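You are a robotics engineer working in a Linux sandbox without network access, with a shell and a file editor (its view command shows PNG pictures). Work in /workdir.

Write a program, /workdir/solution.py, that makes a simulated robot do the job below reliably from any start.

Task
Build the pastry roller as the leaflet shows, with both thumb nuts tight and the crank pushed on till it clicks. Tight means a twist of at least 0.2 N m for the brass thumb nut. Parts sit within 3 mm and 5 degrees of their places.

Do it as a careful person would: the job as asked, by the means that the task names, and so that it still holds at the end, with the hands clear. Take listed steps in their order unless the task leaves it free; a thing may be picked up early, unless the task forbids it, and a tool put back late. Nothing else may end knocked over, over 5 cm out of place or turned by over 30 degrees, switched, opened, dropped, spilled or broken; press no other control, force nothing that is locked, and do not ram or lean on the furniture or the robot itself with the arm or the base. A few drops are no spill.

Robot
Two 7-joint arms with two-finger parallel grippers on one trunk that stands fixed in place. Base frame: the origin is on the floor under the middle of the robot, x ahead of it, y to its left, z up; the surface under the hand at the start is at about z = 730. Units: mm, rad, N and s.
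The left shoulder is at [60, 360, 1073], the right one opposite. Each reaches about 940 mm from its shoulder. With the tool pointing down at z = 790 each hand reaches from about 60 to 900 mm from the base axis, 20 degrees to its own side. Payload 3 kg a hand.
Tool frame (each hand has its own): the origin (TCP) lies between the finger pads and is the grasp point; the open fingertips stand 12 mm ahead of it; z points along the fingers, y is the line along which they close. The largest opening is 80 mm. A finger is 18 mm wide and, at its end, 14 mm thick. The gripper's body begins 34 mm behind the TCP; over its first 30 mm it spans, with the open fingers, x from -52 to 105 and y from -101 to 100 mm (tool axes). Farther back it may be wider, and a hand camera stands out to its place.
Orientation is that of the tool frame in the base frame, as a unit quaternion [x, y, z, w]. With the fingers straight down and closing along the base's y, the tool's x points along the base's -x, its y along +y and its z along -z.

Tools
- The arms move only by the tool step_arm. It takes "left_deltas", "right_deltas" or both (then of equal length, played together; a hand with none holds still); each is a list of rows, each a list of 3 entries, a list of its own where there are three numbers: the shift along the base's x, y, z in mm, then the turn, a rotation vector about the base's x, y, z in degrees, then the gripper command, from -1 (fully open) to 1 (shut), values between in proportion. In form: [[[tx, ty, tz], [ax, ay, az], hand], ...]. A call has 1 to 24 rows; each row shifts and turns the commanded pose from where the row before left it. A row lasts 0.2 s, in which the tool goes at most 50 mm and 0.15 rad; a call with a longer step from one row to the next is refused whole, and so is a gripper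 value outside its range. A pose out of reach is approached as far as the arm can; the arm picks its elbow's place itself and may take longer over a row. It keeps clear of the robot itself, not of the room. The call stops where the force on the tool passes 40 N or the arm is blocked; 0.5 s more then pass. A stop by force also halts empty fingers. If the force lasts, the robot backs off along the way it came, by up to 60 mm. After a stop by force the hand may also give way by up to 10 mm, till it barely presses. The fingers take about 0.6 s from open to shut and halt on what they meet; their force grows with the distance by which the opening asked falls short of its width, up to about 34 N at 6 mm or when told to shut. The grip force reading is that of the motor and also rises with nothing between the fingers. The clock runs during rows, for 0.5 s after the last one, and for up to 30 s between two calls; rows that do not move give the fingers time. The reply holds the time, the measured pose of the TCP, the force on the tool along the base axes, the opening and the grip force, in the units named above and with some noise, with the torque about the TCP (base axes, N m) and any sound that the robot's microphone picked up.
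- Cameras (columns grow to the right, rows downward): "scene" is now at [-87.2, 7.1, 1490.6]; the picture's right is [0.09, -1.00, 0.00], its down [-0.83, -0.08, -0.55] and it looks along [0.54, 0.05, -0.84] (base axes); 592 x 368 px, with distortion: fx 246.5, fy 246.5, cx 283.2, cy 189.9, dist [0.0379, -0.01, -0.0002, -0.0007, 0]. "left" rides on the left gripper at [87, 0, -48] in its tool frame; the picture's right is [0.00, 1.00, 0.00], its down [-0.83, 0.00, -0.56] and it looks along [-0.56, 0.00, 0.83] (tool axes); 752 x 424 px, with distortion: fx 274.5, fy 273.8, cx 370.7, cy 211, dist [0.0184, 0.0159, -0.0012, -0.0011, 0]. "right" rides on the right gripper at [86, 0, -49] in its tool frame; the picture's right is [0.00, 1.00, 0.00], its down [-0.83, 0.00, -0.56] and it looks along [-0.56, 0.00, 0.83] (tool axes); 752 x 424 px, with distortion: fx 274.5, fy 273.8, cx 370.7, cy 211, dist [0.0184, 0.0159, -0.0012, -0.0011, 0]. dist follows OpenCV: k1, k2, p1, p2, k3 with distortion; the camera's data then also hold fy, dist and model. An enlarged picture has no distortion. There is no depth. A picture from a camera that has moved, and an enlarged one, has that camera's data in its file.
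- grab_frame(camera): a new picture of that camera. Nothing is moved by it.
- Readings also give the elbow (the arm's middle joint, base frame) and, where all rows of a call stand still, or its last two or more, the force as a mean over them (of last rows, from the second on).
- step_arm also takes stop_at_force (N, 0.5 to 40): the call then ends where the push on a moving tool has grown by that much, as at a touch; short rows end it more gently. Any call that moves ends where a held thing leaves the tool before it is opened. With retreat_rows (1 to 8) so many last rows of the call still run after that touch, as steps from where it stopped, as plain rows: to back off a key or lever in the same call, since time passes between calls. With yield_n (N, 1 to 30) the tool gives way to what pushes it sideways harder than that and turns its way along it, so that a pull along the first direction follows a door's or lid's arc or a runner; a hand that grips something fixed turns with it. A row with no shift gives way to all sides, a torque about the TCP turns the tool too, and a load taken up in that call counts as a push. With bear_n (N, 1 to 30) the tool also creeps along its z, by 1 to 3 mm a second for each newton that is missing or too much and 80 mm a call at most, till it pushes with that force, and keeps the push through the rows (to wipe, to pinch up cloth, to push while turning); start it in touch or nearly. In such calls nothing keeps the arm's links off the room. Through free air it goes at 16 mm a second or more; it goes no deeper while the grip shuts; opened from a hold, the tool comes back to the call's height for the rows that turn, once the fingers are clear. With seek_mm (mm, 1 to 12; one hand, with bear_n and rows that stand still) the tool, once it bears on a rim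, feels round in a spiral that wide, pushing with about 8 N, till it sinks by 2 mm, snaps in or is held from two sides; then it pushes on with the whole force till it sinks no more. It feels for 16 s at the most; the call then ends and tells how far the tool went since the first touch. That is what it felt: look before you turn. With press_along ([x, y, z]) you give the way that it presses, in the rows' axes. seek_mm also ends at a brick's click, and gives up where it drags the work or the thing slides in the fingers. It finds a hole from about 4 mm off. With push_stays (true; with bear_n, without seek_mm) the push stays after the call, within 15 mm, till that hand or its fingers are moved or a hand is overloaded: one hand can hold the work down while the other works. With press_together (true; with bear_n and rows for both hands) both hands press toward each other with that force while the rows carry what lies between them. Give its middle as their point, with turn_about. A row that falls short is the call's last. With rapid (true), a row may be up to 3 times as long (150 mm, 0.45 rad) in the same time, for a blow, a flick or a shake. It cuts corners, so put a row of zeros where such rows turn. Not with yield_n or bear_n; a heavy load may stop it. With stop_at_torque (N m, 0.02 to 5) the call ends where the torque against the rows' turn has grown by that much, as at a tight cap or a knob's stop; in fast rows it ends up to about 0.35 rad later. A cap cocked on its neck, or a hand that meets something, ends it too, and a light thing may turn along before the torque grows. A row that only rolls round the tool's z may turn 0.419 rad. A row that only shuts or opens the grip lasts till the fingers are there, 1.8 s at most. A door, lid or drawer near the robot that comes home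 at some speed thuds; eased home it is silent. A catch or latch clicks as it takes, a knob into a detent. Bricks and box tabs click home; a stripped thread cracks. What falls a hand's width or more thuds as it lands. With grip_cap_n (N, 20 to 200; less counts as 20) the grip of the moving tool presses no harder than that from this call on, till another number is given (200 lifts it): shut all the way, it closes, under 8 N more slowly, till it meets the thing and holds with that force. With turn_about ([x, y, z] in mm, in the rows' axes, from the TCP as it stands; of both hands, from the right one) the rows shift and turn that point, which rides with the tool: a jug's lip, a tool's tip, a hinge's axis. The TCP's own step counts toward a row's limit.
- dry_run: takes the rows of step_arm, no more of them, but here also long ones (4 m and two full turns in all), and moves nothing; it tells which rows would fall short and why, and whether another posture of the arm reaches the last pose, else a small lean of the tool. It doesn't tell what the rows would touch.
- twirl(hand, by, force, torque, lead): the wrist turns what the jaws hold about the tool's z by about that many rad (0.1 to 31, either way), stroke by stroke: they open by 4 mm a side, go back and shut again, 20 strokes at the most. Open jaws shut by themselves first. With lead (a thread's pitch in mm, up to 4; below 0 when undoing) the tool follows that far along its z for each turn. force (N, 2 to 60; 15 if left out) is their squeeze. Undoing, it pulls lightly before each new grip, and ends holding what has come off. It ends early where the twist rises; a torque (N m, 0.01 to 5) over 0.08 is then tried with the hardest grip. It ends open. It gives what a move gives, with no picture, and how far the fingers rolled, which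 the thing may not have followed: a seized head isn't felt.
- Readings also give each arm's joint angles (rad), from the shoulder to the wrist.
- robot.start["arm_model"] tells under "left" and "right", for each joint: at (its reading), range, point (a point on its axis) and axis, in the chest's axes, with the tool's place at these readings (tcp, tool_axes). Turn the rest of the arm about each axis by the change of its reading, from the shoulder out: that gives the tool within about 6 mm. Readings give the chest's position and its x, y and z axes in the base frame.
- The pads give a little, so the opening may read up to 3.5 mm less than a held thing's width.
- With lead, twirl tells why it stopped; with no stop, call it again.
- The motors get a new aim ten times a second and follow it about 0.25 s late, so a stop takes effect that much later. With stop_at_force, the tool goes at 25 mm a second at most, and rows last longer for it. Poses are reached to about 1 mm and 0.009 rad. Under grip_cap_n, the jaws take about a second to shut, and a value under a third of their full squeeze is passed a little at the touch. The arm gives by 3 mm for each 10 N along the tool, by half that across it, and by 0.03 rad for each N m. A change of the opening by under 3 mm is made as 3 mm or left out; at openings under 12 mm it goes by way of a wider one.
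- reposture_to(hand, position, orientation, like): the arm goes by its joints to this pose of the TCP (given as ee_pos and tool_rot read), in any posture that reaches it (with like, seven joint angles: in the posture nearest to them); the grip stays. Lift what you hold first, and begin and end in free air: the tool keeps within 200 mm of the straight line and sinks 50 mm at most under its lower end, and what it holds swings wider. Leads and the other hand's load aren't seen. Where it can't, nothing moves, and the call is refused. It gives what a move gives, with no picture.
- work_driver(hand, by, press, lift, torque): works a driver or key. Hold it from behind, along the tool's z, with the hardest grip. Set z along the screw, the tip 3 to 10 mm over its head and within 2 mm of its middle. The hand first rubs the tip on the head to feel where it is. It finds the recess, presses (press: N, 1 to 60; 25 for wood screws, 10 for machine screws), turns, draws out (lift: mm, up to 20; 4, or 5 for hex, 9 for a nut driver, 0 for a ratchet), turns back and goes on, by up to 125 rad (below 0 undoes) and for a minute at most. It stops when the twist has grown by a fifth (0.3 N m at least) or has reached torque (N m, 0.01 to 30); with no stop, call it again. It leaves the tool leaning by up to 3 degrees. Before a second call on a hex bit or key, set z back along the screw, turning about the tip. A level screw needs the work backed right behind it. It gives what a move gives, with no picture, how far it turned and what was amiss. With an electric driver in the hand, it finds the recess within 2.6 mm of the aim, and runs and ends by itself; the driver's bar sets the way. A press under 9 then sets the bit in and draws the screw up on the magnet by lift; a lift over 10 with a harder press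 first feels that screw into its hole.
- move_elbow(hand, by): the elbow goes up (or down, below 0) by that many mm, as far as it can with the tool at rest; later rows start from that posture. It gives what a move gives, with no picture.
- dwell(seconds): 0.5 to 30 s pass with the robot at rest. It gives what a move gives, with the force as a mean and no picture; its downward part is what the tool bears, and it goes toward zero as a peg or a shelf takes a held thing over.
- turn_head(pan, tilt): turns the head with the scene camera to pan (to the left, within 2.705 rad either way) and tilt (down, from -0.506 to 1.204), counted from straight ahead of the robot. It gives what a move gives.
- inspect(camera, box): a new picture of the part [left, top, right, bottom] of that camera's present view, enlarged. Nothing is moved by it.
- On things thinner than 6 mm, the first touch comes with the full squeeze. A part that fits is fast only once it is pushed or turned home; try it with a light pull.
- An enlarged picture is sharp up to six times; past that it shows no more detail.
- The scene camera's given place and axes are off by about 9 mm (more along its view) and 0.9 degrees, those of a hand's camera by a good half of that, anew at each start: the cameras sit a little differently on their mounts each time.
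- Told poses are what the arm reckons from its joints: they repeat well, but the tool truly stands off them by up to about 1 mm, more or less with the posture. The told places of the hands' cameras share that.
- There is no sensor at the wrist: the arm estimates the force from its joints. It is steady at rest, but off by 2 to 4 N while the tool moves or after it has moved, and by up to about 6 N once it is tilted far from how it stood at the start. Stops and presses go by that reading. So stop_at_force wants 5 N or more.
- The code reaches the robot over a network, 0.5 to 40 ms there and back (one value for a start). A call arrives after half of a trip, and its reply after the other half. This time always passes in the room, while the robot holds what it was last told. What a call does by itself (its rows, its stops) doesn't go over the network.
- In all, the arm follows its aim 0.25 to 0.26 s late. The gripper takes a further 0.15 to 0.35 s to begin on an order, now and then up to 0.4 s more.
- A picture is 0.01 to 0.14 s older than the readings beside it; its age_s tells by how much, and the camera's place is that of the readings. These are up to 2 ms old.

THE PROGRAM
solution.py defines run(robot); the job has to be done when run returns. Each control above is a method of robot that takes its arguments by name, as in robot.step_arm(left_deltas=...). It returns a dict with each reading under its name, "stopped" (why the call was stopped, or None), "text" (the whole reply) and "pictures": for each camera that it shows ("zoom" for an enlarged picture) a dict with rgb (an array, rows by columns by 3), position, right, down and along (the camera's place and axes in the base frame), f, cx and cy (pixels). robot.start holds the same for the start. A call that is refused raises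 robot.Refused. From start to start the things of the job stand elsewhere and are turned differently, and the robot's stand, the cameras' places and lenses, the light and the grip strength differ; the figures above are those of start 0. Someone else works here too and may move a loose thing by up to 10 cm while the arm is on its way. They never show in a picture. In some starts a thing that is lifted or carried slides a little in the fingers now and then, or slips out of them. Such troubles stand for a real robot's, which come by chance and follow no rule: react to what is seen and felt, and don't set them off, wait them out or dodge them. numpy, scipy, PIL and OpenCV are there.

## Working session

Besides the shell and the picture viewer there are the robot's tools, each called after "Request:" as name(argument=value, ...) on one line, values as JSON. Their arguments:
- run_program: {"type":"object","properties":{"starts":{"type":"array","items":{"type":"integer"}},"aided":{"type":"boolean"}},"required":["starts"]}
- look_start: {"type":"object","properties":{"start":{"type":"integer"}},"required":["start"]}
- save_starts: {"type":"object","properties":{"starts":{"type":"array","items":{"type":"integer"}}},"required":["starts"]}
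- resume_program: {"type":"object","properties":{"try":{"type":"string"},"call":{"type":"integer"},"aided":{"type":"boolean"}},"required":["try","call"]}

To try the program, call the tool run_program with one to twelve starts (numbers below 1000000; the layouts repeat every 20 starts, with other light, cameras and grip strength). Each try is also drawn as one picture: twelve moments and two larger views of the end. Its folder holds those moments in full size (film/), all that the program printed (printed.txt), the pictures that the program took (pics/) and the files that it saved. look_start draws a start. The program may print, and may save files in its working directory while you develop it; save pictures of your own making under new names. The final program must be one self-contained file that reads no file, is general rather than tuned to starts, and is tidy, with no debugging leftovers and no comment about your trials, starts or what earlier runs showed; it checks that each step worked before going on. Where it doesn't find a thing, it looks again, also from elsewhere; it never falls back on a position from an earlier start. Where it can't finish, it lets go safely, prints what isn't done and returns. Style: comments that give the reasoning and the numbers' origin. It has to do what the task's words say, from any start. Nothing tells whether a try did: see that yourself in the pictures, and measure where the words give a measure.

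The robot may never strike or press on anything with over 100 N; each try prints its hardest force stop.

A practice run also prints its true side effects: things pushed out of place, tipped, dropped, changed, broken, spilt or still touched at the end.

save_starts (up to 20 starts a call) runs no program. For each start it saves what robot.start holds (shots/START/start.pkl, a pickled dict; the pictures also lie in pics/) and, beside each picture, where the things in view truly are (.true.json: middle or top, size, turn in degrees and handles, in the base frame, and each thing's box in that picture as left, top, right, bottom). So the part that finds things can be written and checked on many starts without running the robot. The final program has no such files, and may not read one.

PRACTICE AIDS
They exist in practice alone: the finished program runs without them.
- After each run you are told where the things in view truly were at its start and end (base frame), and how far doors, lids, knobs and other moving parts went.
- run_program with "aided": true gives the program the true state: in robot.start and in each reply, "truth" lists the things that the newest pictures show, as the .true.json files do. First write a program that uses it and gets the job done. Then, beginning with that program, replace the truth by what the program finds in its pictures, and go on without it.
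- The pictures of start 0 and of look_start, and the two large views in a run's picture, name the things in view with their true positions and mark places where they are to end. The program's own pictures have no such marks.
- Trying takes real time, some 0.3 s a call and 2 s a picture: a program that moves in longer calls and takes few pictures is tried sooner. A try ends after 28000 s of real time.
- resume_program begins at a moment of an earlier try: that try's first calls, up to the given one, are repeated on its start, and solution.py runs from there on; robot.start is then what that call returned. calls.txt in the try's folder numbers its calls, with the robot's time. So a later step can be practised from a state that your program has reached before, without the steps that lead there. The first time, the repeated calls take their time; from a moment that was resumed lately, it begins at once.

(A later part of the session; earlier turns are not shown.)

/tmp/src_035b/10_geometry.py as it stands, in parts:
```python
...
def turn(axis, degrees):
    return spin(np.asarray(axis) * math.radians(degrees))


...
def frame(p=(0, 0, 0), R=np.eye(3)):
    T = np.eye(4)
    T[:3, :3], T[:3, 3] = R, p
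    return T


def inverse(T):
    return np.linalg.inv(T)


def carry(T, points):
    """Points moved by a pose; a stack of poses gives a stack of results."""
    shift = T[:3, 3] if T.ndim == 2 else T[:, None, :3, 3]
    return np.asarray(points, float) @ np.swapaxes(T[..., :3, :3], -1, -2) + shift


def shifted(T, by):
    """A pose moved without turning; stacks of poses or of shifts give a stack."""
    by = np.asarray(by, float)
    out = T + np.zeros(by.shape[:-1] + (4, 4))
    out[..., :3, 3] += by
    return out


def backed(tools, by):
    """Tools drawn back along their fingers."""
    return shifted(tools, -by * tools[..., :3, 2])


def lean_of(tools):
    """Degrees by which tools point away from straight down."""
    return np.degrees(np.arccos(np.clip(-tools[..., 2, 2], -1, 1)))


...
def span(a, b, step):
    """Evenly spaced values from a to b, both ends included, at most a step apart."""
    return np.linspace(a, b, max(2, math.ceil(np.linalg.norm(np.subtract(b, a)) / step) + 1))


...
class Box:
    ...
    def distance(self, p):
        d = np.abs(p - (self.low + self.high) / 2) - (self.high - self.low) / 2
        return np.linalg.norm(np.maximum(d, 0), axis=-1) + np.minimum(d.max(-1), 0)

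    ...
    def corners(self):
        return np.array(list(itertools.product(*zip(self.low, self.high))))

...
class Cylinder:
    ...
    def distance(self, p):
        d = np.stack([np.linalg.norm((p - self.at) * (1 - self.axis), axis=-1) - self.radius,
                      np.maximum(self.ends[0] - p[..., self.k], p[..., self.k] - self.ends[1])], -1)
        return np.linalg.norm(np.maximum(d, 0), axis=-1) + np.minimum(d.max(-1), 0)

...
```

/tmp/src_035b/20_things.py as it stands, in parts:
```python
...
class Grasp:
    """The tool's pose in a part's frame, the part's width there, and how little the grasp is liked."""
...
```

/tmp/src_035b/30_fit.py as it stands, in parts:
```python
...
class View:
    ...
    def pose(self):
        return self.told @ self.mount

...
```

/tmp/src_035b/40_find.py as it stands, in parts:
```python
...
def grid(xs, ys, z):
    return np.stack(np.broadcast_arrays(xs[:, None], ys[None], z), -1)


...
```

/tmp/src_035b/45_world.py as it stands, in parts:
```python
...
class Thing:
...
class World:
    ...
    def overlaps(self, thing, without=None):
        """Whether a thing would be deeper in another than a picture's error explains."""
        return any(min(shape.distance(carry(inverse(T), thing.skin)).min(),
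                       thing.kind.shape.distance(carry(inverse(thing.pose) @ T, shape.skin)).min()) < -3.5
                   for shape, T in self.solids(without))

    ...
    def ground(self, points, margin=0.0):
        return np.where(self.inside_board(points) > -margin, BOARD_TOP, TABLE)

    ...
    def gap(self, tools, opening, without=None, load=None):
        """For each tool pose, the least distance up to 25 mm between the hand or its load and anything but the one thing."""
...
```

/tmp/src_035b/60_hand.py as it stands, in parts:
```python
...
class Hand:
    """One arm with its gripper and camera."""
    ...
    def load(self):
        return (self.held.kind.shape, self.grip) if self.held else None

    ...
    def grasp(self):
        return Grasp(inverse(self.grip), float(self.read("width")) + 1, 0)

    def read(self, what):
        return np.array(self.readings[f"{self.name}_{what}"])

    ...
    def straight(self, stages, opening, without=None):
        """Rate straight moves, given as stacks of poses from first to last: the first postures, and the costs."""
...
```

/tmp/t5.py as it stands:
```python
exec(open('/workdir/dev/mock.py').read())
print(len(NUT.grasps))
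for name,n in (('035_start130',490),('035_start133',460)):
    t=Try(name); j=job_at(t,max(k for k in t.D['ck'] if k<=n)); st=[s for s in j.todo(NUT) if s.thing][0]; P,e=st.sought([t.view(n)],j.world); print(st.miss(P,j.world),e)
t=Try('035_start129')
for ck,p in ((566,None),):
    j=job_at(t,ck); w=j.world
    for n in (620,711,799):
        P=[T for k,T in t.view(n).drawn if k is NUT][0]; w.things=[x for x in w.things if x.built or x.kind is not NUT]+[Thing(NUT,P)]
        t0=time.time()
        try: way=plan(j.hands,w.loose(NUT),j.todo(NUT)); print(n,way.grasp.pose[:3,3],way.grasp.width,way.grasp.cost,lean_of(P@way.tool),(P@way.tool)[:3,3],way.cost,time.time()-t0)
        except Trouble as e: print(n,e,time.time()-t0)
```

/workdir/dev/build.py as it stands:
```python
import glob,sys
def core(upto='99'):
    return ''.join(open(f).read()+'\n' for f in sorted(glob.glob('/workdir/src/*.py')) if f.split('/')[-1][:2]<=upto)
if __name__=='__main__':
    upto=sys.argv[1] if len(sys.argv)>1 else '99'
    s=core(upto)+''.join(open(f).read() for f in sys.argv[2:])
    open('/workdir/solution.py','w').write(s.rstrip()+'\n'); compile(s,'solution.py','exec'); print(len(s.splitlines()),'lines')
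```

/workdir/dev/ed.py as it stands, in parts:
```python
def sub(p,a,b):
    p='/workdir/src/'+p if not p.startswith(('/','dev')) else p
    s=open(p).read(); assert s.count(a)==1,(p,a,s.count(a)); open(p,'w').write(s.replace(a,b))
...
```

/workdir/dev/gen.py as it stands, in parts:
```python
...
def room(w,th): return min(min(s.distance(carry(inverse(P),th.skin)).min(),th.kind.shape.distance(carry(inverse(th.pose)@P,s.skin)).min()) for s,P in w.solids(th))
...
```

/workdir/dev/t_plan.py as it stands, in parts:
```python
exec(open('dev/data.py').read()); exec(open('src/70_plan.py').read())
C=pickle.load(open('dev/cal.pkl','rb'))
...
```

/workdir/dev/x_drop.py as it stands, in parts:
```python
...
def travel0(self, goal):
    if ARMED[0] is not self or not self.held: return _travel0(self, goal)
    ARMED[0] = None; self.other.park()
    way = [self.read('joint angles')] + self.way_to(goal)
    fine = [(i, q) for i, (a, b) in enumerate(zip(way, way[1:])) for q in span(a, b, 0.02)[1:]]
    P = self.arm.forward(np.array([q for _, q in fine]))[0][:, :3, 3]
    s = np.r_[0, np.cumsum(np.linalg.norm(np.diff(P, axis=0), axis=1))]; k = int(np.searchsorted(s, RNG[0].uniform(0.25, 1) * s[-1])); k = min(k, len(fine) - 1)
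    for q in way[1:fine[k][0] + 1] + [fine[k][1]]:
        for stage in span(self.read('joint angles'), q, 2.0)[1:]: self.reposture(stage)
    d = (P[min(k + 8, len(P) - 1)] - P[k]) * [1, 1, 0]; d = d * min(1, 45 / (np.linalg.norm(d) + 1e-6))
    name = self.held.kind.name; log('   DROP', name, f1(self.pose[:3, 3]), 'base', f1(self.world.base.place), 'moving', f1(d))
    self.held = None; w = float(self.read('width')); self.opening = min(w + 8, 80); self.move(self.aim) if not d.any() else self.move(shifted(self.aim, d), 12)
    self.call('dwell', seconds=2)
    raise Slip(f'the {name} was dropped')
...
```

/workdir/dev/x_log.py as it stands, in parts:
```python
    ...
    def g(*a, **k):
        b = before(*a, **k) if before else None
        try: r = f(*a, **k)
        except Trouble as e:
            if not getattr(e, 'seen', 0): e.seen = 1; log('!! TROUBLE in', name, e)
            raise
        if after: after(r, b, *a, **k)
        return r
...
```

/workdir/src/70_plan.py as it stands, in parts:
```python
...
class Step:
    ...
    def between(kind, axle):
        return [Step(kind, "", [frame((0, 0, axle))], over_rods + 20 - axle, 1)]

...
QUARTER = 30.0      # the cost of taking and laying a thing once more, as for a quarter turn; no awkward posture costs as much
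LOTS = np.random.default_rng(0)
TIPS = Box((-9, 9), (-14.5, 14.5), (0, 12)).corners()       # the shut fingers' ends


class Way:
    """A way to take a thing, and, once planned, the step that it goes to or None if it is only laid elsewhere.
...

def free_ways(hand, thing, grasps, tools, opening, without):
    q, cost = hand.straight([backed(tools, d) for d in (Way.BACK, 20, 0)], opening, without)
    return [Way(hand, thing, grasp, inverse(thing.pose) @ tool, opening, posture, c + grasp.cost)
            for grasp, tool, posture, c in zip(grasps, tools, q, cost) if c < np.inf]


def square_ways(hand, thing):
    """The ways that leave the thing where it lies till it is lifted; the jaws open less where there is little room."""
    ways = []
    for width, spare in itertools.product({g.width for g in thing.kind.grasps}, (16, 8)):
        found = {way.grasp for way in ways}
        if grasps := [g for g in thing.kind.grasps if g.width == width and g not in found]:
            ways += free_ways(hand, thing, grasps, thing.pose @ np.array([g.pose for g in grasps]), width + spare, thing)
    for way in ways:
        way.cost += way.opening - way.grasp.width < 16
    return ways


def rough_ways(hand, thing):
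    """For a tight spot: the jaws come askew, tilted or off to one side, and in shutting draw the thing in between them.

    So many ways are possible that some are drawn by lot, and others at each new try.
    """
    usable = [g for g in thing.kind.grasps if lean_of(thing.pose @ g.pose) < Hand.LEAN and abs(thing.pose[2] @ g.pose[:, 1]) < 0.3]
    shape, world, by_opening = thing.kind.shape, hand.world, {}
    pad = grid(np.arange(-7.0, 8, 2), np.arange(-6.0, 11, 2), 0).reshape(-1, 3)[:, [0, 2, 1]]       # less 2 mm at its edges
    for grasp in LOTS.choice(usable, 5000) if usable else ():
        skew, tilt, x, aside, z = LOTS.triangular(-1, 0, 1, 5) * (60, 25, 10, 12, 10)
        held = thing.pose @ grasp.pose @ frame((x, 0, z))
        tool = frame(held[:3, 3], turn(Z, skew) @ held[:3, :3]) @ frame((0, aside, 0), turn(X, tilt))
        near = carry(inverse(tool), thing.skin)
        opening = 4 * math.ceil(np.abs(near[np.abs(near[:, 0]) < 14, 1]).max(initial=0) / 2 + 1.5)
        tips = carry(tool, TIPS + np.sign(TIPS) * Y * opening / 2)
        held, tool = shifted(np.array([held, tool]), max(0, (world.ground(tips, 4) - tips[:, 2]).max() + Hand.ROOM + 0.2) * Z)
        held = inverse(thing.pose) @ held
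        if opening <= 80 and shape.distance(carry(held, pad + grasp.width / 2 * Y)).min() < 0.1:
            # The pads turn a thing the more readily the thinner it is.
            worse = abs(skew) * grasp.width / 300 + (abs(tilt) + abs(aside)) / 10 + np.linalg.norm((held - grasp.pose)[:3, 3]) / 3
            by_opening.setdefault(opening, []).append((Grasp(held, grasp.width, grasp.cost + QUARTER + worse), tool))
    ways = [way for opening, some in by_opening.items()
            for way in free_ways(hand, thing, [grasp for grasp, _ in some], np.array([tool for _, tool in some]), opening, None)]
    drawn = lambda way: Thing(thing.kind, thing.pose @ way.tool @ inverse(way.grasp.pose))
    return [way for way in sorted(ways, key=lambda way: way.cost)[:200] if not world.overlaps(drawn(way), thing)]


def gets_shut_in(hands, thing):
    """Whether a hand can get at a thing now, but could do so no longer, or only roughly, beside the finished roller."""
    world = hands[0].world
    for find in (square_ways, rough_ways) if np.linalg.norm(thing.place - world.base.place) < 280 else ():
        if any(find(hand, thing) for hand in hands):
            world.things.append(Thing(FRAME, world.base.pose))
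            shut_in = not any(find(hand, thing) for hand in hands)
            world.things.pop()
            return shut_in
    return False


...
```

```bash
cd /workdir; cat src/20_things.py src/45_world.py; cat dev/gen.py
```

```text
# ---------------------------------------------------------------- the hand and the parts
# All sizes are in mm, measured on the things themselves unless the robot's data give them.

TABLE, BOARD_TOP = 730.0, 738.0


def hand_solids(opening):
    """The gripper in its tool frame, with the fingers this far apart."""
    fingers = [Box((-half, half), sorted(side * (opening / 2 + np.array(y))), z) for side in (-1, 1)
               for half, y, z in ((9, (0, 14.5), (-6, 12)), (9, (6, 17.5), (-10, -6)), (10, (8, 21), (-15, -10)), (11, (9, 26), (-35, -15)))]
    return fingers + [Box((-19, 19), (-101, 101), (-55, -35)),      # the body's narrow front
                      Box((-32, 32), (-104, 104), (-130, -55)),     # its back, with the cable
                      Box((-53, -19), (-16, 16), (-88, -50)),       # a box on the side without the camera
                      Box((-88, -32), (-30, 30), (-160, -105)),     # the last link's handle, over that box
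                      Box((32, 76), (-5, 5), (-102, -72)),          # the camera's boom
                      Box((72, 109), (-12.5, 12.5), (-89, -54))]    # the camera


def hand_probes(opening, load=None):
    """The hand's outermost points, and those of its load: a shape and its pose in the tool's frame."""
    return np.vstack([s.corners() for s in hand_solids(opening)] + ([carry(load[1], load[0].skin[::3])] if load else []))


class Grasp:
    """The tool's pose in a part's frame, the part's width there, and how little the grasp is liked."""

    def __init__(self, pose, width, cost):
        self.pose, self.width, self.cost = pose, width, cost


def pinches(closing, width, centres, cost, turns, first=-Z):
    """Grasps that close along one line and come from directions turned about it, the camera on either side."""
    grasps = []
    for centre, degrees, side in itertools.product(np.array(centres, float), turns, (1, -1)):
        y, z = side * closing, turn(closing, degrees) @ first
        grasps.append(Grasp(frame(centre, np.column_stack([np.cross(y, z), y, z])), width, cost))
    return grasps


def all_round(closing, width, centres, cost, first=-Z):
    """Such grasps from every side, each with its grasp point in the half that the hand comes to first."""
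    return [g for g in pinches(closing, width, centres, cost, range(0, 360, 10), first)
            if g.pose[:3, 3] @ g.pose[:3, 2] < 1]


class Kind:
    """A sort of thing.

    rests: the ways it can lie, as (its axis that then points up, its origin's height, the yaw
    after which it looks the same), the way it stands in the roller first.
    twins: the turns that leave it unchanged.
    flip: a turn that changes only a small feature of it.
    patch: the point in it where its colour is.
    axis: the one about which it may be turned at will once it is built in.
    clear: the share of its edges that a close picture shows at the least; round and shiny parts show fewer.
    """

    def __init__(self, name, colour, shape, rests, twins=(np.eye(3),), grasps=(), count=1,
                 flip=None, patch=(0, 0, 0), axis=None, clear=0.55):
        self.name, self.colour, self.shape, self.count = name, colour, shape, count
        self.flip, self.patch, self.axis, self.clear = flip, patch, axis, clear
        self.twins = np.array([frame(R=R) for R in twins])
        self.rests = [(frame(height * Z, Rotation.align_vectors([Z], [up])[0].as_matrix()), period)
                      for up, height, period in rests]
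        self.grasps = [g for g in grasps if self.fits_in_hand(g)]

    def fits_in_hand(self, grasp):
        skin = carry(inverse(grasp.pose), self.shape.skin)
        return min(s.distance(skin).min() for s in hand_solids(grasp.width + 8)) > 0.5


def block(name, colour, height, notches):
    """An 18 x 58 bearing block with two holes for the rods; notches lists the faces (1: top) that have one."""
    h = height / 2
    cuts = [Cylinder(2, (0, y, 0), 4.7, (-h, h)) for y in (-20, 20)]
    cuts += [Cylinder(0, (0, 0, face * h), 6.5, (-9, 9)) for face in notches]
    marks = [line((-9, y, face * h), (9, y, face * h), 1) for face in notches for y in (-6.5, 6.5)]
    twins = [np.eye(3), turn(Z, 180)]
    rests = [(Z, h, 180), (X, 9, 360), (Y, 29, 360), (-Z, h, 180)]
    if len(notches) == 2:
        twins += [turn(X, 180), turn(Y, 180)]
        rests = [(Z, h, 180), (X, 9, 180), (Y, 29, 180)]
    # A grasp point 4 mm inside gives 16 mm of pad; one 1 mm outside keeps a leaning finger off the table.
    levels = (4 - h, h - 4)
    grasps = (all_round(X, 18, [(0, 0, z) for z in levels], 0)
              + all_round(X, 18, [(0, y, z) for y in (-16, 16) for z in levels] + [(0, -25, 0), (0, 25, 0)], 2)
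              + all_round(Y, 58, [(0, 0, z) for z in levels], 1)
              + all_round(Y, 58, [(x, 0, z) for x in (-10, 10) for z in (0, *levels)], 2)
              + all_round(Z, height, [(x, y, 0) for x in (-10, 10) for y in (-14, 14)], 3, X))
    return Kind(name, colour, Shape([Box((-9, 9), (-29, 29), (-h, h))], cuts, marks, 1.0), rests, twins, grasps, 2, turn(X, 180))


def roller(name, colour, shaft):
    """A roller along y; the steel one has a longer shaft toward -y, which takes the crank."""
    solids = [Cylinder(1, (0, 0, 0), 20, (-58, 58)), Cylinder(1, (0, 0, 0), 6, (60, 82.5)),
              Cylinder(1, (0, 0, 0), 6, (-87 if shaft else -82.5, -60))]
    solids += [Cylinder(1, (0, 0, 0), 5, (-103.5, -87))] * shaft
    chamfers = [circle((0, y, 0), 1, 18, 1.5) for y in (-60, 60)]
    grasps = (pinches(X, 40, [(0, 0, 2)], 0, range(-30, 31, 10))
              + pinches(X, 40, [(0, y, 6) for y in (-45, -22, 0, 22, 45)], 3, range(-45, 46, 15)))
    twins = [np.eye(3)] + [turn(Z, 180)] * (not shaft)
    rests = [(Z, 20, 360 if shaft else 180)]
    shape = Shape(solids, marks=chamfers, step=1.5)
    return Kind(name, colour, shape, rests, twins, grasps, flip=turn(Z, 180), axis=Y, clear=0.4 if shaft else 0.48)


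def top_plate():
    holes = [Cylinder(2, (x, y, 0), 4.7, (0, 5.5)) for x in (-20, 20) for y in (-70, 70)]
    shape = Shape([Box((-29, 29), (-81, 81), (0, 5.5)), Box((-6.5, 6.5), (-25.5, 25.5), (5.5, 24))], holes, step=1.5)
    grasps = pinches(X, 13, [(0, 0, 20), (0, 0, 23)], 0, range(-40, 41, 10))
    return Kind("top plate", "red", shape, [(Z, 0, 180)], [np.eye(3), turn(Z, 180)], grasps, clear=0.5)


def thumb_nut():
    body, collar = Cylinder(2, (0, 0, 0), 12.9, (-4, 10)), Cylinder(2, (0, 0, 0), 7, (-10, -4))
    shape = Shape([body, collar], marks=[body.rim(10, 1, 4.5), collar.rim(-10, 1, 4.5)], step=1.0)
    twins = [turn(Z, a) for a in range(0, 360, 15)]
    middle = all_round(Y, 25.5, [(0, 0, 8.5)], 0) + pinches(Y, 25.5, [(0, 0, 12)], 1, range(-30, 31, 10))
    # Off its axis the tips clear the table when it lies on its side; the farther off, the less pad is beyond its widest.
    aside = all_round(Y, 25.5, [(0, 0, -8)], 1)
    aside += [g for x in (-6, -3, 3, 6) for g in all_round(Y, 25.5, [(x, 0, 3), (x, 0, 8.5)], x * x / 12)]
    aside += [g for g in all_round(Z, 20, [(-6, 0, 0), (6, 0, 0)], 2, X) if abs(g.pose[0, 2]) > 0.9]
    grasps = [Grasp(frame(R=R) @ g.pose, g.width, g.cost) for g in middle for R in twins[:12]]
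    grasps += [Grasp(frame(R=R) @ g.pose, g.width, g.cost) for g in aside for R in twins[:12:2]]
    return Kind("thumb nut", "brass", shape, [(Z, 10, 1), (X, 12.9, 360), (-Z, 10, 1)], twins, grasps, 2, axis=Z)


def crank():
    """Its origin is the mouth of the bore, which opens toward +y."""
    hub = Cylinder(1, (0, 0, 0), 11, (-25, 0))
    solids = [hub, Box((8, 58.5), (-25, -18), (-6.7, 6.7)), Cylinder(1, (53.5, 0, 0), 11, (-62.6, -29))]
    shape = Shape(solids, marks=[hub.rim(0, 1, 7.5), circle((53.5, -66, 0), 1, 8, 1)], step=1.0)
    grasps = []
    for up in (1, -1):
        # Only a finger flat behind the arm bears the push onto the shaft; leaning, its tip reaches close to the hub.
        grasps += [g for g in pinches(Y, 7, [(28.5, -21.5, 6.3 * up)], 0, [30 * up], -up * Z) if g.pose[0, 0] * up > 0]
        grasps += pinches(X, 22, [(0, -7.5, 6.5 * up)], 1, range(-20, 21, 10), -up * Z)
        grasps += pinches(Y, 7, [(27, -21.5, 7 * up)], 1, range(-20, 21, 10), -up * Z)
        grasps += pinches(X, 22, [(53.5, -42, 7 * up)], 2, range(-40, 41, 10), -up * Z)
    return Kind("crank", "dark", shape, [(Z, 11, 360), (-Z, 11, 360)], grasps=grasps, patch=(53.5, -46, 0), axis=Y, clear=0.43)


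# Heights over the base's underside. The long rods, near left and far right, are the threaded ones.
BASE_TOP, SHORT_ROD, LONG_ROD = 16.0, 123.0, 137.0


def base():
    """Its white label lies on the side -x."""
    rods = [Cylinder(2, (x, y, 0), 3.9, (BASE_TOP, (LONG_ROD if x * y < 0 else SHORT_ROD) - 2.3))
            for x in (-20, 20) for y in (-70, 70)]
    marks = [rod.rim(rod.ends[1] + 2.3, 0.7, 2.7) for rod in rods]
    marks += [line((-42.6, -50, BASE_TOP), (-42.6, 50, BASE_TOP), 2)]
    marks += [line((-42.6, y, BASE_TOP), (-56, y, BASE_TOP), 2) for y in (-50, 50)]
    # The plate's edges are rounded, so its outline is that of a slightly lower box.
    return Kind("base", "red", Shape([Box((-58, 58), (-94.3, 94.3), (3, 14.5)), *rods], marks=marks), [(Z, 0, 360)])


SEAT = block("bronze seat block", "gold", 28, [1])
SPACER = block("white spacer block", "light", 41.5, [1, -1])
COVER = block("black cover block", "dark", 26, [-1])
WOOD, STEEL = roller("wooden roller", "gold", False), roller("steel roller", "light", True)
PLATE, NUT, CRANK, BASE = top_plate(), thumb_nut(), crank(), base()
# The base less its red plate, which parts of other colours may have fallen on.
RODS_AND_LABEL = Shape([*BASE.shape.solids[1:], Box((-57, -42), (-51, 51), (BASE_TOP - 1, BASE_TOP))], step=20.0)
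# The room that the finished roller takes up over the base, with 4 mm to spare.
FRAME = Kind("frame", None, Shape([Box((-33, 33), (-108, 87), (BASE_TOP, LONG_ROD + 4))], step=4.0), [])
PARTS = [WOOD, STEEL, PLATE, CRANK, SEAT, SPACER, COVER, NUT]

# The board's origin is the middle of its top. The leaflet is an A3 sheet that leans back on a stand;
# its origin is the middle of its lower edge, about level with the board's top.
BOARD = Shape([Box((-170, 170), (-400, 400), (TABLE - BOARD_TOP, 0))], step=8.0)
LEAFLET, LEAFLET_LEAN = Shape([Box((0, 0.5), (-210, 210), (0, 297))], step=6.0), turn(Y, 30)

# ---------------------------------------------------------------- what is known of the bench


class Trouble(Exception):
    """A step didn't work out; it may be tried again."""


class Slip(Trouble):
    """A thing has left the fingers."""


class Thing:
    def __init__(self, kind, pose, built=False):
        self.kind, self.pose, self.built = kind, pose, built
        self.examined = False       # whether its pose comes from a close look

    @property
    def place(self):
        return self.pose[:3, 3]

    @property
    def skin(self):
        return carry(self.pose, self.kind.shape.skin)

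    @property
    def solid(self):
        return self.kind.shape, self.pose


class World:
    """The board, the leaflet, the base and every part that lies about or is built in; not those in a hand."""

    def __init__(self):
        self.board = self.leaflet = self.base = None
        self.things = []
        self.taken_spots = []       # where something unseen was in the way of a thing being laid down
        self.doubts = []            # where a close look showed a thing only poorly
        self.clicked = False        # whether the crank's catch has been heard
        self.knocks = 0             # how often the robot has stopped at its own force limit

    def loose(self, kind=None):
        return [t for t in self.things if not t.built and kind in (None, t.kind)]

    def solids(self, without=None):
        return [t.solid for t in self.things if t is not without]

    def overlaps(self, thing, without=None):
        """Whether a thing would be deeper in another than a picture's error explains."""
        return any(min(shape.distance(carry(inverse(T), thing.skin)).min(),
                       thing.kind.shape.distance(carry(inverse(thing.pose) @ T, shape.skin)).min()) < -3.5
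                   for shape, T in self.solids(without))

    def move_base(self, pose):
        """What is built in goes with it."""
        change = pose @ inverse(self.base.pose)
        for thing in self.things:
            if thing.built:
                thing.pose = change @ thing.pose

    def inside_board(self, points):
        """How far points are inside the board's edge, seen from above."""
        p = np.abs(carry(inverse(self.board), points))
        return np.minimum(170 - p[..., 0], 400 - p[..., 1])

    def inside_bench(self, points):
        """The same for the bench, 1150 mm wide with the board in its middle and 35 mm from its front."""
        p = carry(inverse(self.board), points)
        return np.minimum(p[..., 0] + 205, 575 - np.abs(p[..., 1]))

    def ground(self, points, margin=0.0):
        return np.where(self.inside_board(points) > -margin, BOARD_TOP, TABLE)

    def level(self, points):
        """The height of what things at these points rest on."""
        on_base = np.all(np.abs(carry(inverse(self.base.pose), points)[..., :2]) < (58, 94), -1)
        return np.where(on_base, BOARD_TOP + BASE_TOP, self.ground(points))

    def off_leaflet(self, points):
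        """At most the distance to the leaflet and to the space behind it, where its stand is."""
        p = carry(inverse(self.leaflet), points)
        return np.maximum(np.maximum(-p[..., 0], points[..., 2] - carry(self.leaflet, 297 * Z)[2]), np.abs(p[..., 1]) - 210)

    def off_walls(self, points):
        """The bench stands in a corner, with one wall at its right and one behind it."""
        p = carry(inverse(self.board), points)
        return np.minimum(p[..., 1] + 575, 475 - p[..., 0])

    def off_room(self, points):
        """Distance to the fixed things; the leaflet and the walls, less well known, count 8 mm nearer."""
        standing = np.minimum(self.off_leaflet(points), self.off_walls(points)) - 8
        return np.minimum(points[..., 2] - self.ground(points, 4), standing)

    def gap(self, tools, opening, without=None, load=None):
        """For each tool pose, the least distance up to 25 mm between the hand or its load and anything but the one thing."""
        solids, probes = hand_solids(opening), carry(tools, hand_probes(opening, load))
        gaps = np.minimum(self.off_room(probes).min(1), 25.0)
        low, high, back = probes.min(1) - 25, probes.max(1) + 25, inverse(tools)
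        for shape, T in self.solids(without):
            skin = carry(T, shape.skin)
            for k in np.flatnonzero((gaps > 0) & (low < skin.max(0)).all(1) & (high > skin.min(0)).all(1)):
                near = carry(back[k], skin[((skin > low[k]) & (skin < high[k])).all(1)])
                if len(near):
                    gaps[k] = min(gaps[k], *(s.distance(near).min() for s in solids))
                    if load:
                        gaps[k] = min(gaps[k], load[0].distance(carry(inverse(load[1]), near)).min())
        return gaps
"""Random layouts like the twenty, and random places after a fall."""
exec(open('/workdir/dev/mock.py').read())
C=pickle.load(open('/workdir/dev/cal.pkl','rb'))
REL={}
for s in range(20):
    for i,P in pickle.load(open(f'/workdir/dev/worlds/world{s}.pkl','rb')): REL.setdefault(PARTS[i],[]).append(shifted(P,-C[s,'right'][0][:3,3]*[1,1,0]))
SMALL=np.array([P[:3,3] for k in (SEAT,SPACER,COVER,NUT) for P in REL[k]])
START=pickle.load(open('/workdir/shots/0/start.pkl','rb'))
def room(w,th): return min(min(s.distance(carry(inverse(P),th.skin)).min(),th.kind.shape.distance(carry(inverse(th.pose)@P,s.skin)).min()) for s,P in w.solids(th))
def layout(rng):
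    m=Mock(START); m.verbose=False; j=Job(m); m.job=j; w=j.world
    for h in j.hands: h.readings.update(m.state(h,h.home)); h.aim=h.pose
    b=np.array([rng.choice([425,425,425,475,475,525,525,575,625,675]),rng.choice([-43,7,57]),0.])
    w.base=Thing(BASE,frame(b+BOARD_TOP*Z),True); w.board=frame(b+(-30,-20,BOARD_TOP)); w.things=[w.base]
    w.leaflet=frame(b+(rng.uniform(242,281),rng.uniform(-105,70),BOARD_TOP+128),turn(Z,rng.uniform(-9,9))@LEAFLET_LEAN)@frame((0,0,-148.5))
    for k in (WOOD,STEEL,CRANK): w.things.append(Thing(k,shifted(REL[k][0],b)))
    for k in (PLATE,SEAT,SEAT,SPACER,SPACER,COVER,COVER,NUT,NUT):
        while True:
            p=(REL[k][rng.integers(20)][:3,3] if k is PLATE else SMALL[rng.integers(len(SMALL))])*[1,1,0]+np.r_[rng.normal(0,15,2),0]
            if abs(p[0])<78 and abs(p[1])<115: continue
            p=p+b; th=Thing(k,frame(p,turn(Z,rng.uniform(0,360)))@k.rests[0][0]); th.pose[2,3]+=w.ground(th.skin).max()
            if w.inside_bench(p)>12 and w.off_leaflet(th.skin).min()>25 and room(w,th)>6 and all(np.linalg.norm((o.place-p)[:2])>57 for o in w.loose()): break
        w.things.append(th)
    return j
def build_to(j,kind,half=False):
    w=j.world
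    for steps in j.groups:
        if steps[0].kind is kind: steps=steps[:half*(len(steps)-1)]
        for st in steps:
            if st.done: continue
            th=w.loose(st.kind)[0]; th.pose=w.base.pose@st.places[0]; th.built=True; st.done=True; st.thing=th
        if not steps or steps[0].kind is kind: return next(g for g in j.groups if g[0].kind is kind)
def fall(j,th,rng,upright=False):
    """Somewhere under the way from where it lay to the base."""
    w=j.world; k=th.kind; a=th.place.copy()
    while True:
        p=a+(w.base.place-a)*rng.uniform(0.2,1)+rng.normal(0,35,3); p[2]=0
        rest=k.rests[0 if upright else rng.integers(len(k.rests))][0]
        yaw=heading(th.pose[:3,0])+rng.normal(0,15) if k in (WOOD,STEEL) else rng.uniform(0,360)
        pose=frame(p,turn(Z,yaw))@rest; pose[2,3]+=w.level(p); t=Thing(k,pose); old=th.pose; th.pose=pose
        if w.inside_bench(p)>12 and w.off_leaflet(th.skin).min()>3 and room(w,th)>-0.1 and (th.skin[:,2]-w.ground(th.skin)).min()>-0.5: return
        th.pose=old
ORDER=[SEAT,WOOD,SPACER,STEEL,COVER,PLATE,NUT,CRANK]
```

```bash
cd /workdir; export OMP_NUM_THREADS=1; cat > /tmp/e1.py <<'EOF'
exec(open('/workdir/dev/ed.py').read())
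between('70_plan.py','def square_ways','def gets_shut_in','''def square_ways(hand, thing):
    """The ways that leave the thing where it lies till it is lifted; the jaws open less where there is little room."""
    ways = []
    for width, (spare, worse) in itertools.product({g.width for g in thing.kind.grasps}, ((16, 0), (8, 1))):
        found = {way.grasp for way in ways}
        if grasps := [g for g in thing.kind.grasps if g.width == width and g not in found]:
            ways += free_ways(hand, thing, grasps, thing.pose @ np.array([g.pose for g in grasps]), width + spare, thing, worse)
    return ways


def rough_grasp(thing, grasp, world):
    """A variant of a grasp drawn by lot, with the tool's pose and opening for it; None if the pads would miss the thing."""
    skew, tilt, x, aside, z = LOTS.triangular(-1, 0, 1, 5) * (60, 25, 10, 12, 10)
    held = thing.pose @ grasp.pose @ frame((x, 0, z))
    tool = frame(held[:3, 3], turn(Z, skew) @ held[:3, :3]) @ frame((0, aside, 0), turn(X, tilt))
    near = carry(inverse(tool), thing.skin)
    opening = 4 * math.ceil(np.abs(near[np.abs(near[:, 0]) < 14, 1]).max(initial=0) / 2 + 1.5)
    tips = carry(tool, TIPS + np.sign(TIPS) * Y * opening / 2)
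    held, tool = shifted(np.array([held, tool]), max(0, (world.ground(tips, 4) - tips[:, 2]).max() + Hand.ROOM + 0.2) * Z)
    held = inverse(thing.pose) @ held
    if opening > 80 or thing.kind.shape.distance(carry(held, PAD + grasp.width / 2 * Y)).min() > 0.1:
        return None
    # The pads turn a thing the more readily the thinner it is.
    worse = abs(skew) * grasp.width / 300 + (abs(tilt) + abs(aside)) / 10 + np.linalg.norm((held - grasp.pose)[:3, 3]) / 3
    return Grasp(held, grasp.width, grasp.cost + QUARTER + worse), tool, opening


def rough_ways(hand, thing):
    """For a tight spot: the jaws come askew, tilted or off to one side, and in shutting draw the thing in between them.

    So many ways are possible that some are drawn by lot, and others at each new try.
    """
    world, ways = hand.world, []
    usable = [g for g in thing.kind.grasps if lean_of(thing.pose @ g.pose) < Hand.LEAN and abs(thing.pose[2] @ g.pose[:, 1]) < 0.3]
    drawn = list(filter(None, (rough_grasp(thing, grasp, world) for grasp in LOTS.choice(usable, 5000 if usable else 0))))
    for opening in {d[2] for d in drawn}:
        grasps, tools, _ = zip(*(d for d in drawn if d[2] == opening))
        ways += free_ways(hand, thing, grasps, np.array(tools), opening, None)

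    def shuts_freely(way):
        tool = thing.pose @ way.tool
        return (not world.overlaps(Thing(thing.kind, tool @ inverse(way.grasp.pose)), thing)
                and all(world.gap(tool[None], width, thing)[0] > 0 for width in span(way.grasp.width, way.opening, 20)))

    return list(filter(shuts_freely, sorted(ways, key=lambda way: way.cost)[:200]))


''')
sub('70_plan.py','''def free_ways(hand, thing, grasps, tools, opening, without):
    q, cost = hand.straight([backed(tools, d) for d in (Way.BACK, 20, 0)], opening, without)
    return [Way(hand, thing, grasp, inverse(thing.pose) @ tool, opening, posture, c + grasp.cost)''','''def free_ways(hand, thing, grasps, tools, opening, without, worse=0):
    q, cost = hand.straight([backed(tools, d) for d in (Way.BACK, 20, 0)], opening, without)
    return [Way(hand, thing, grasp, inverse(thing.pose) @ tool, opening, posture, c + grasp.cost + worse)''')
sub('70_plan.py','''TIPS = Box((-9, 9), (-14.5, 14.5), (0, 12)).corners()       # the shut fingers' ends
''','''TIPS = Box((-9, 9), (-14.5, 14.5), (0, 12)).corners()       # the shut fingers' ends
PAD = grid(np.arange(-7.0, 8, 2), np.arange(-6.0, 11, 2), 0).reshape(-1, 3)[:, [0, 2, 1]]       # a pad less 2 mm at its edges
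''')
EOF
cat dev/ed.py; python /tmp/e1.py; sed -n '/^def span/,/^$/p;/^def grid/,/^$/p' src/10_geometry.py; timeout 500 python /tmp/t5.py
```

```text
def sub(p,a,b):
    p='/workdir/src/'+p if not p.startswith(('/','dev')) else p
    s=open(p).read(); assert s.count(a)==1,(p,a,s.count(a)); open(p,'w').write(s.replace(a,b))
def between(p,a,b,new):
    p='/workdir/src/'+p; s=open(p).read(); i=s.index(a); j=s.index(b,i); open(p,'w').write(s[:i]+new+s[j:])
def span(a, b, step):
    """Evenly spaced values from a to b, both ends included, at most a step apart."""
    return np.linspace(a, b, max(2, math.ceil(np.linalg.norm(np.subtract(b, a)) / step) + 1))

2868
(np.float64(2.8272097532646967), np.float64(3.131370401475519), 1.1550932748657514) 0.7339151613407293
(np.float64(4.658812618550428), np.float64(2.488694524916776), 1.012580170522593) 0.7634676348762278
620 [3. 0. 3.] 25.5 0.75 0.001974990860786058 [ 839.13 -340.05  745.9 ] 65.86956525665991 0.5991716384887695
711 [6. 0. 3.] 25.5 3.0 30.008894263497087 [ 911.88 -309.99  748.95] 71.49323590018562 0.5912158489227295
799 [6.58 1.81 0.  ] 20 35.0112088355909 30.017348386040315 [ 895.82 -212.39  749.48] 101.90520989855243 3.1477482318878174
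```

```bash
cd /workdir; export OMP_NUM_THREADS=1; python - <<'EOF'
import pickle
C=pickle.load(open('/workdir/dev/cal.pkl','rb'))
print([(s,C[s,'right'][0][:2,3].round().astype(int).tolist()) for s in range(20)])
EOF
sed -i 's/^CHANCE = .*/CHANCE = {WOOD: 0, STEEL: 0, PLATE: .25, CRANK: .6, SEAT: .2, SPACER: .3, COVER: .3, NUT: 1}/; s/uniform(0.25, 1)/uniform(0.4, 1)/' dev/x_drop.py
python dev/build.py 99 dev/x_log.py dev/x_drop.py
(timeout 3000 python dev/t_reach.py fall "range(0,60)" > /tmp/fall.txt 2>&1; timeout 2000 python dev/t_reach.py start "range(0,150)" > /tmp/start.txt 2>&1) > /dev/null 2>&1 &
sleep 1
```

```text
[(0, [425, 56]), (1, [523, 8]), (2, [523, 6]), (3, [476, 57]), (4, [425, 8]), (5, [525, 58]), (6, [426, 7]), (7, [426, -44]), (8, [475, 6]), (9, [675, 56]), (10, [575, 57]), (11, [624, 6]), (12, [425, 57]), (13, [524, 6]), (14, [426, -42]), (15, [525, -44]), (16, [475, 8]), (17, [427, -45]), (18, [476, 58]), (19, [625, 7])]
2216 lines
```

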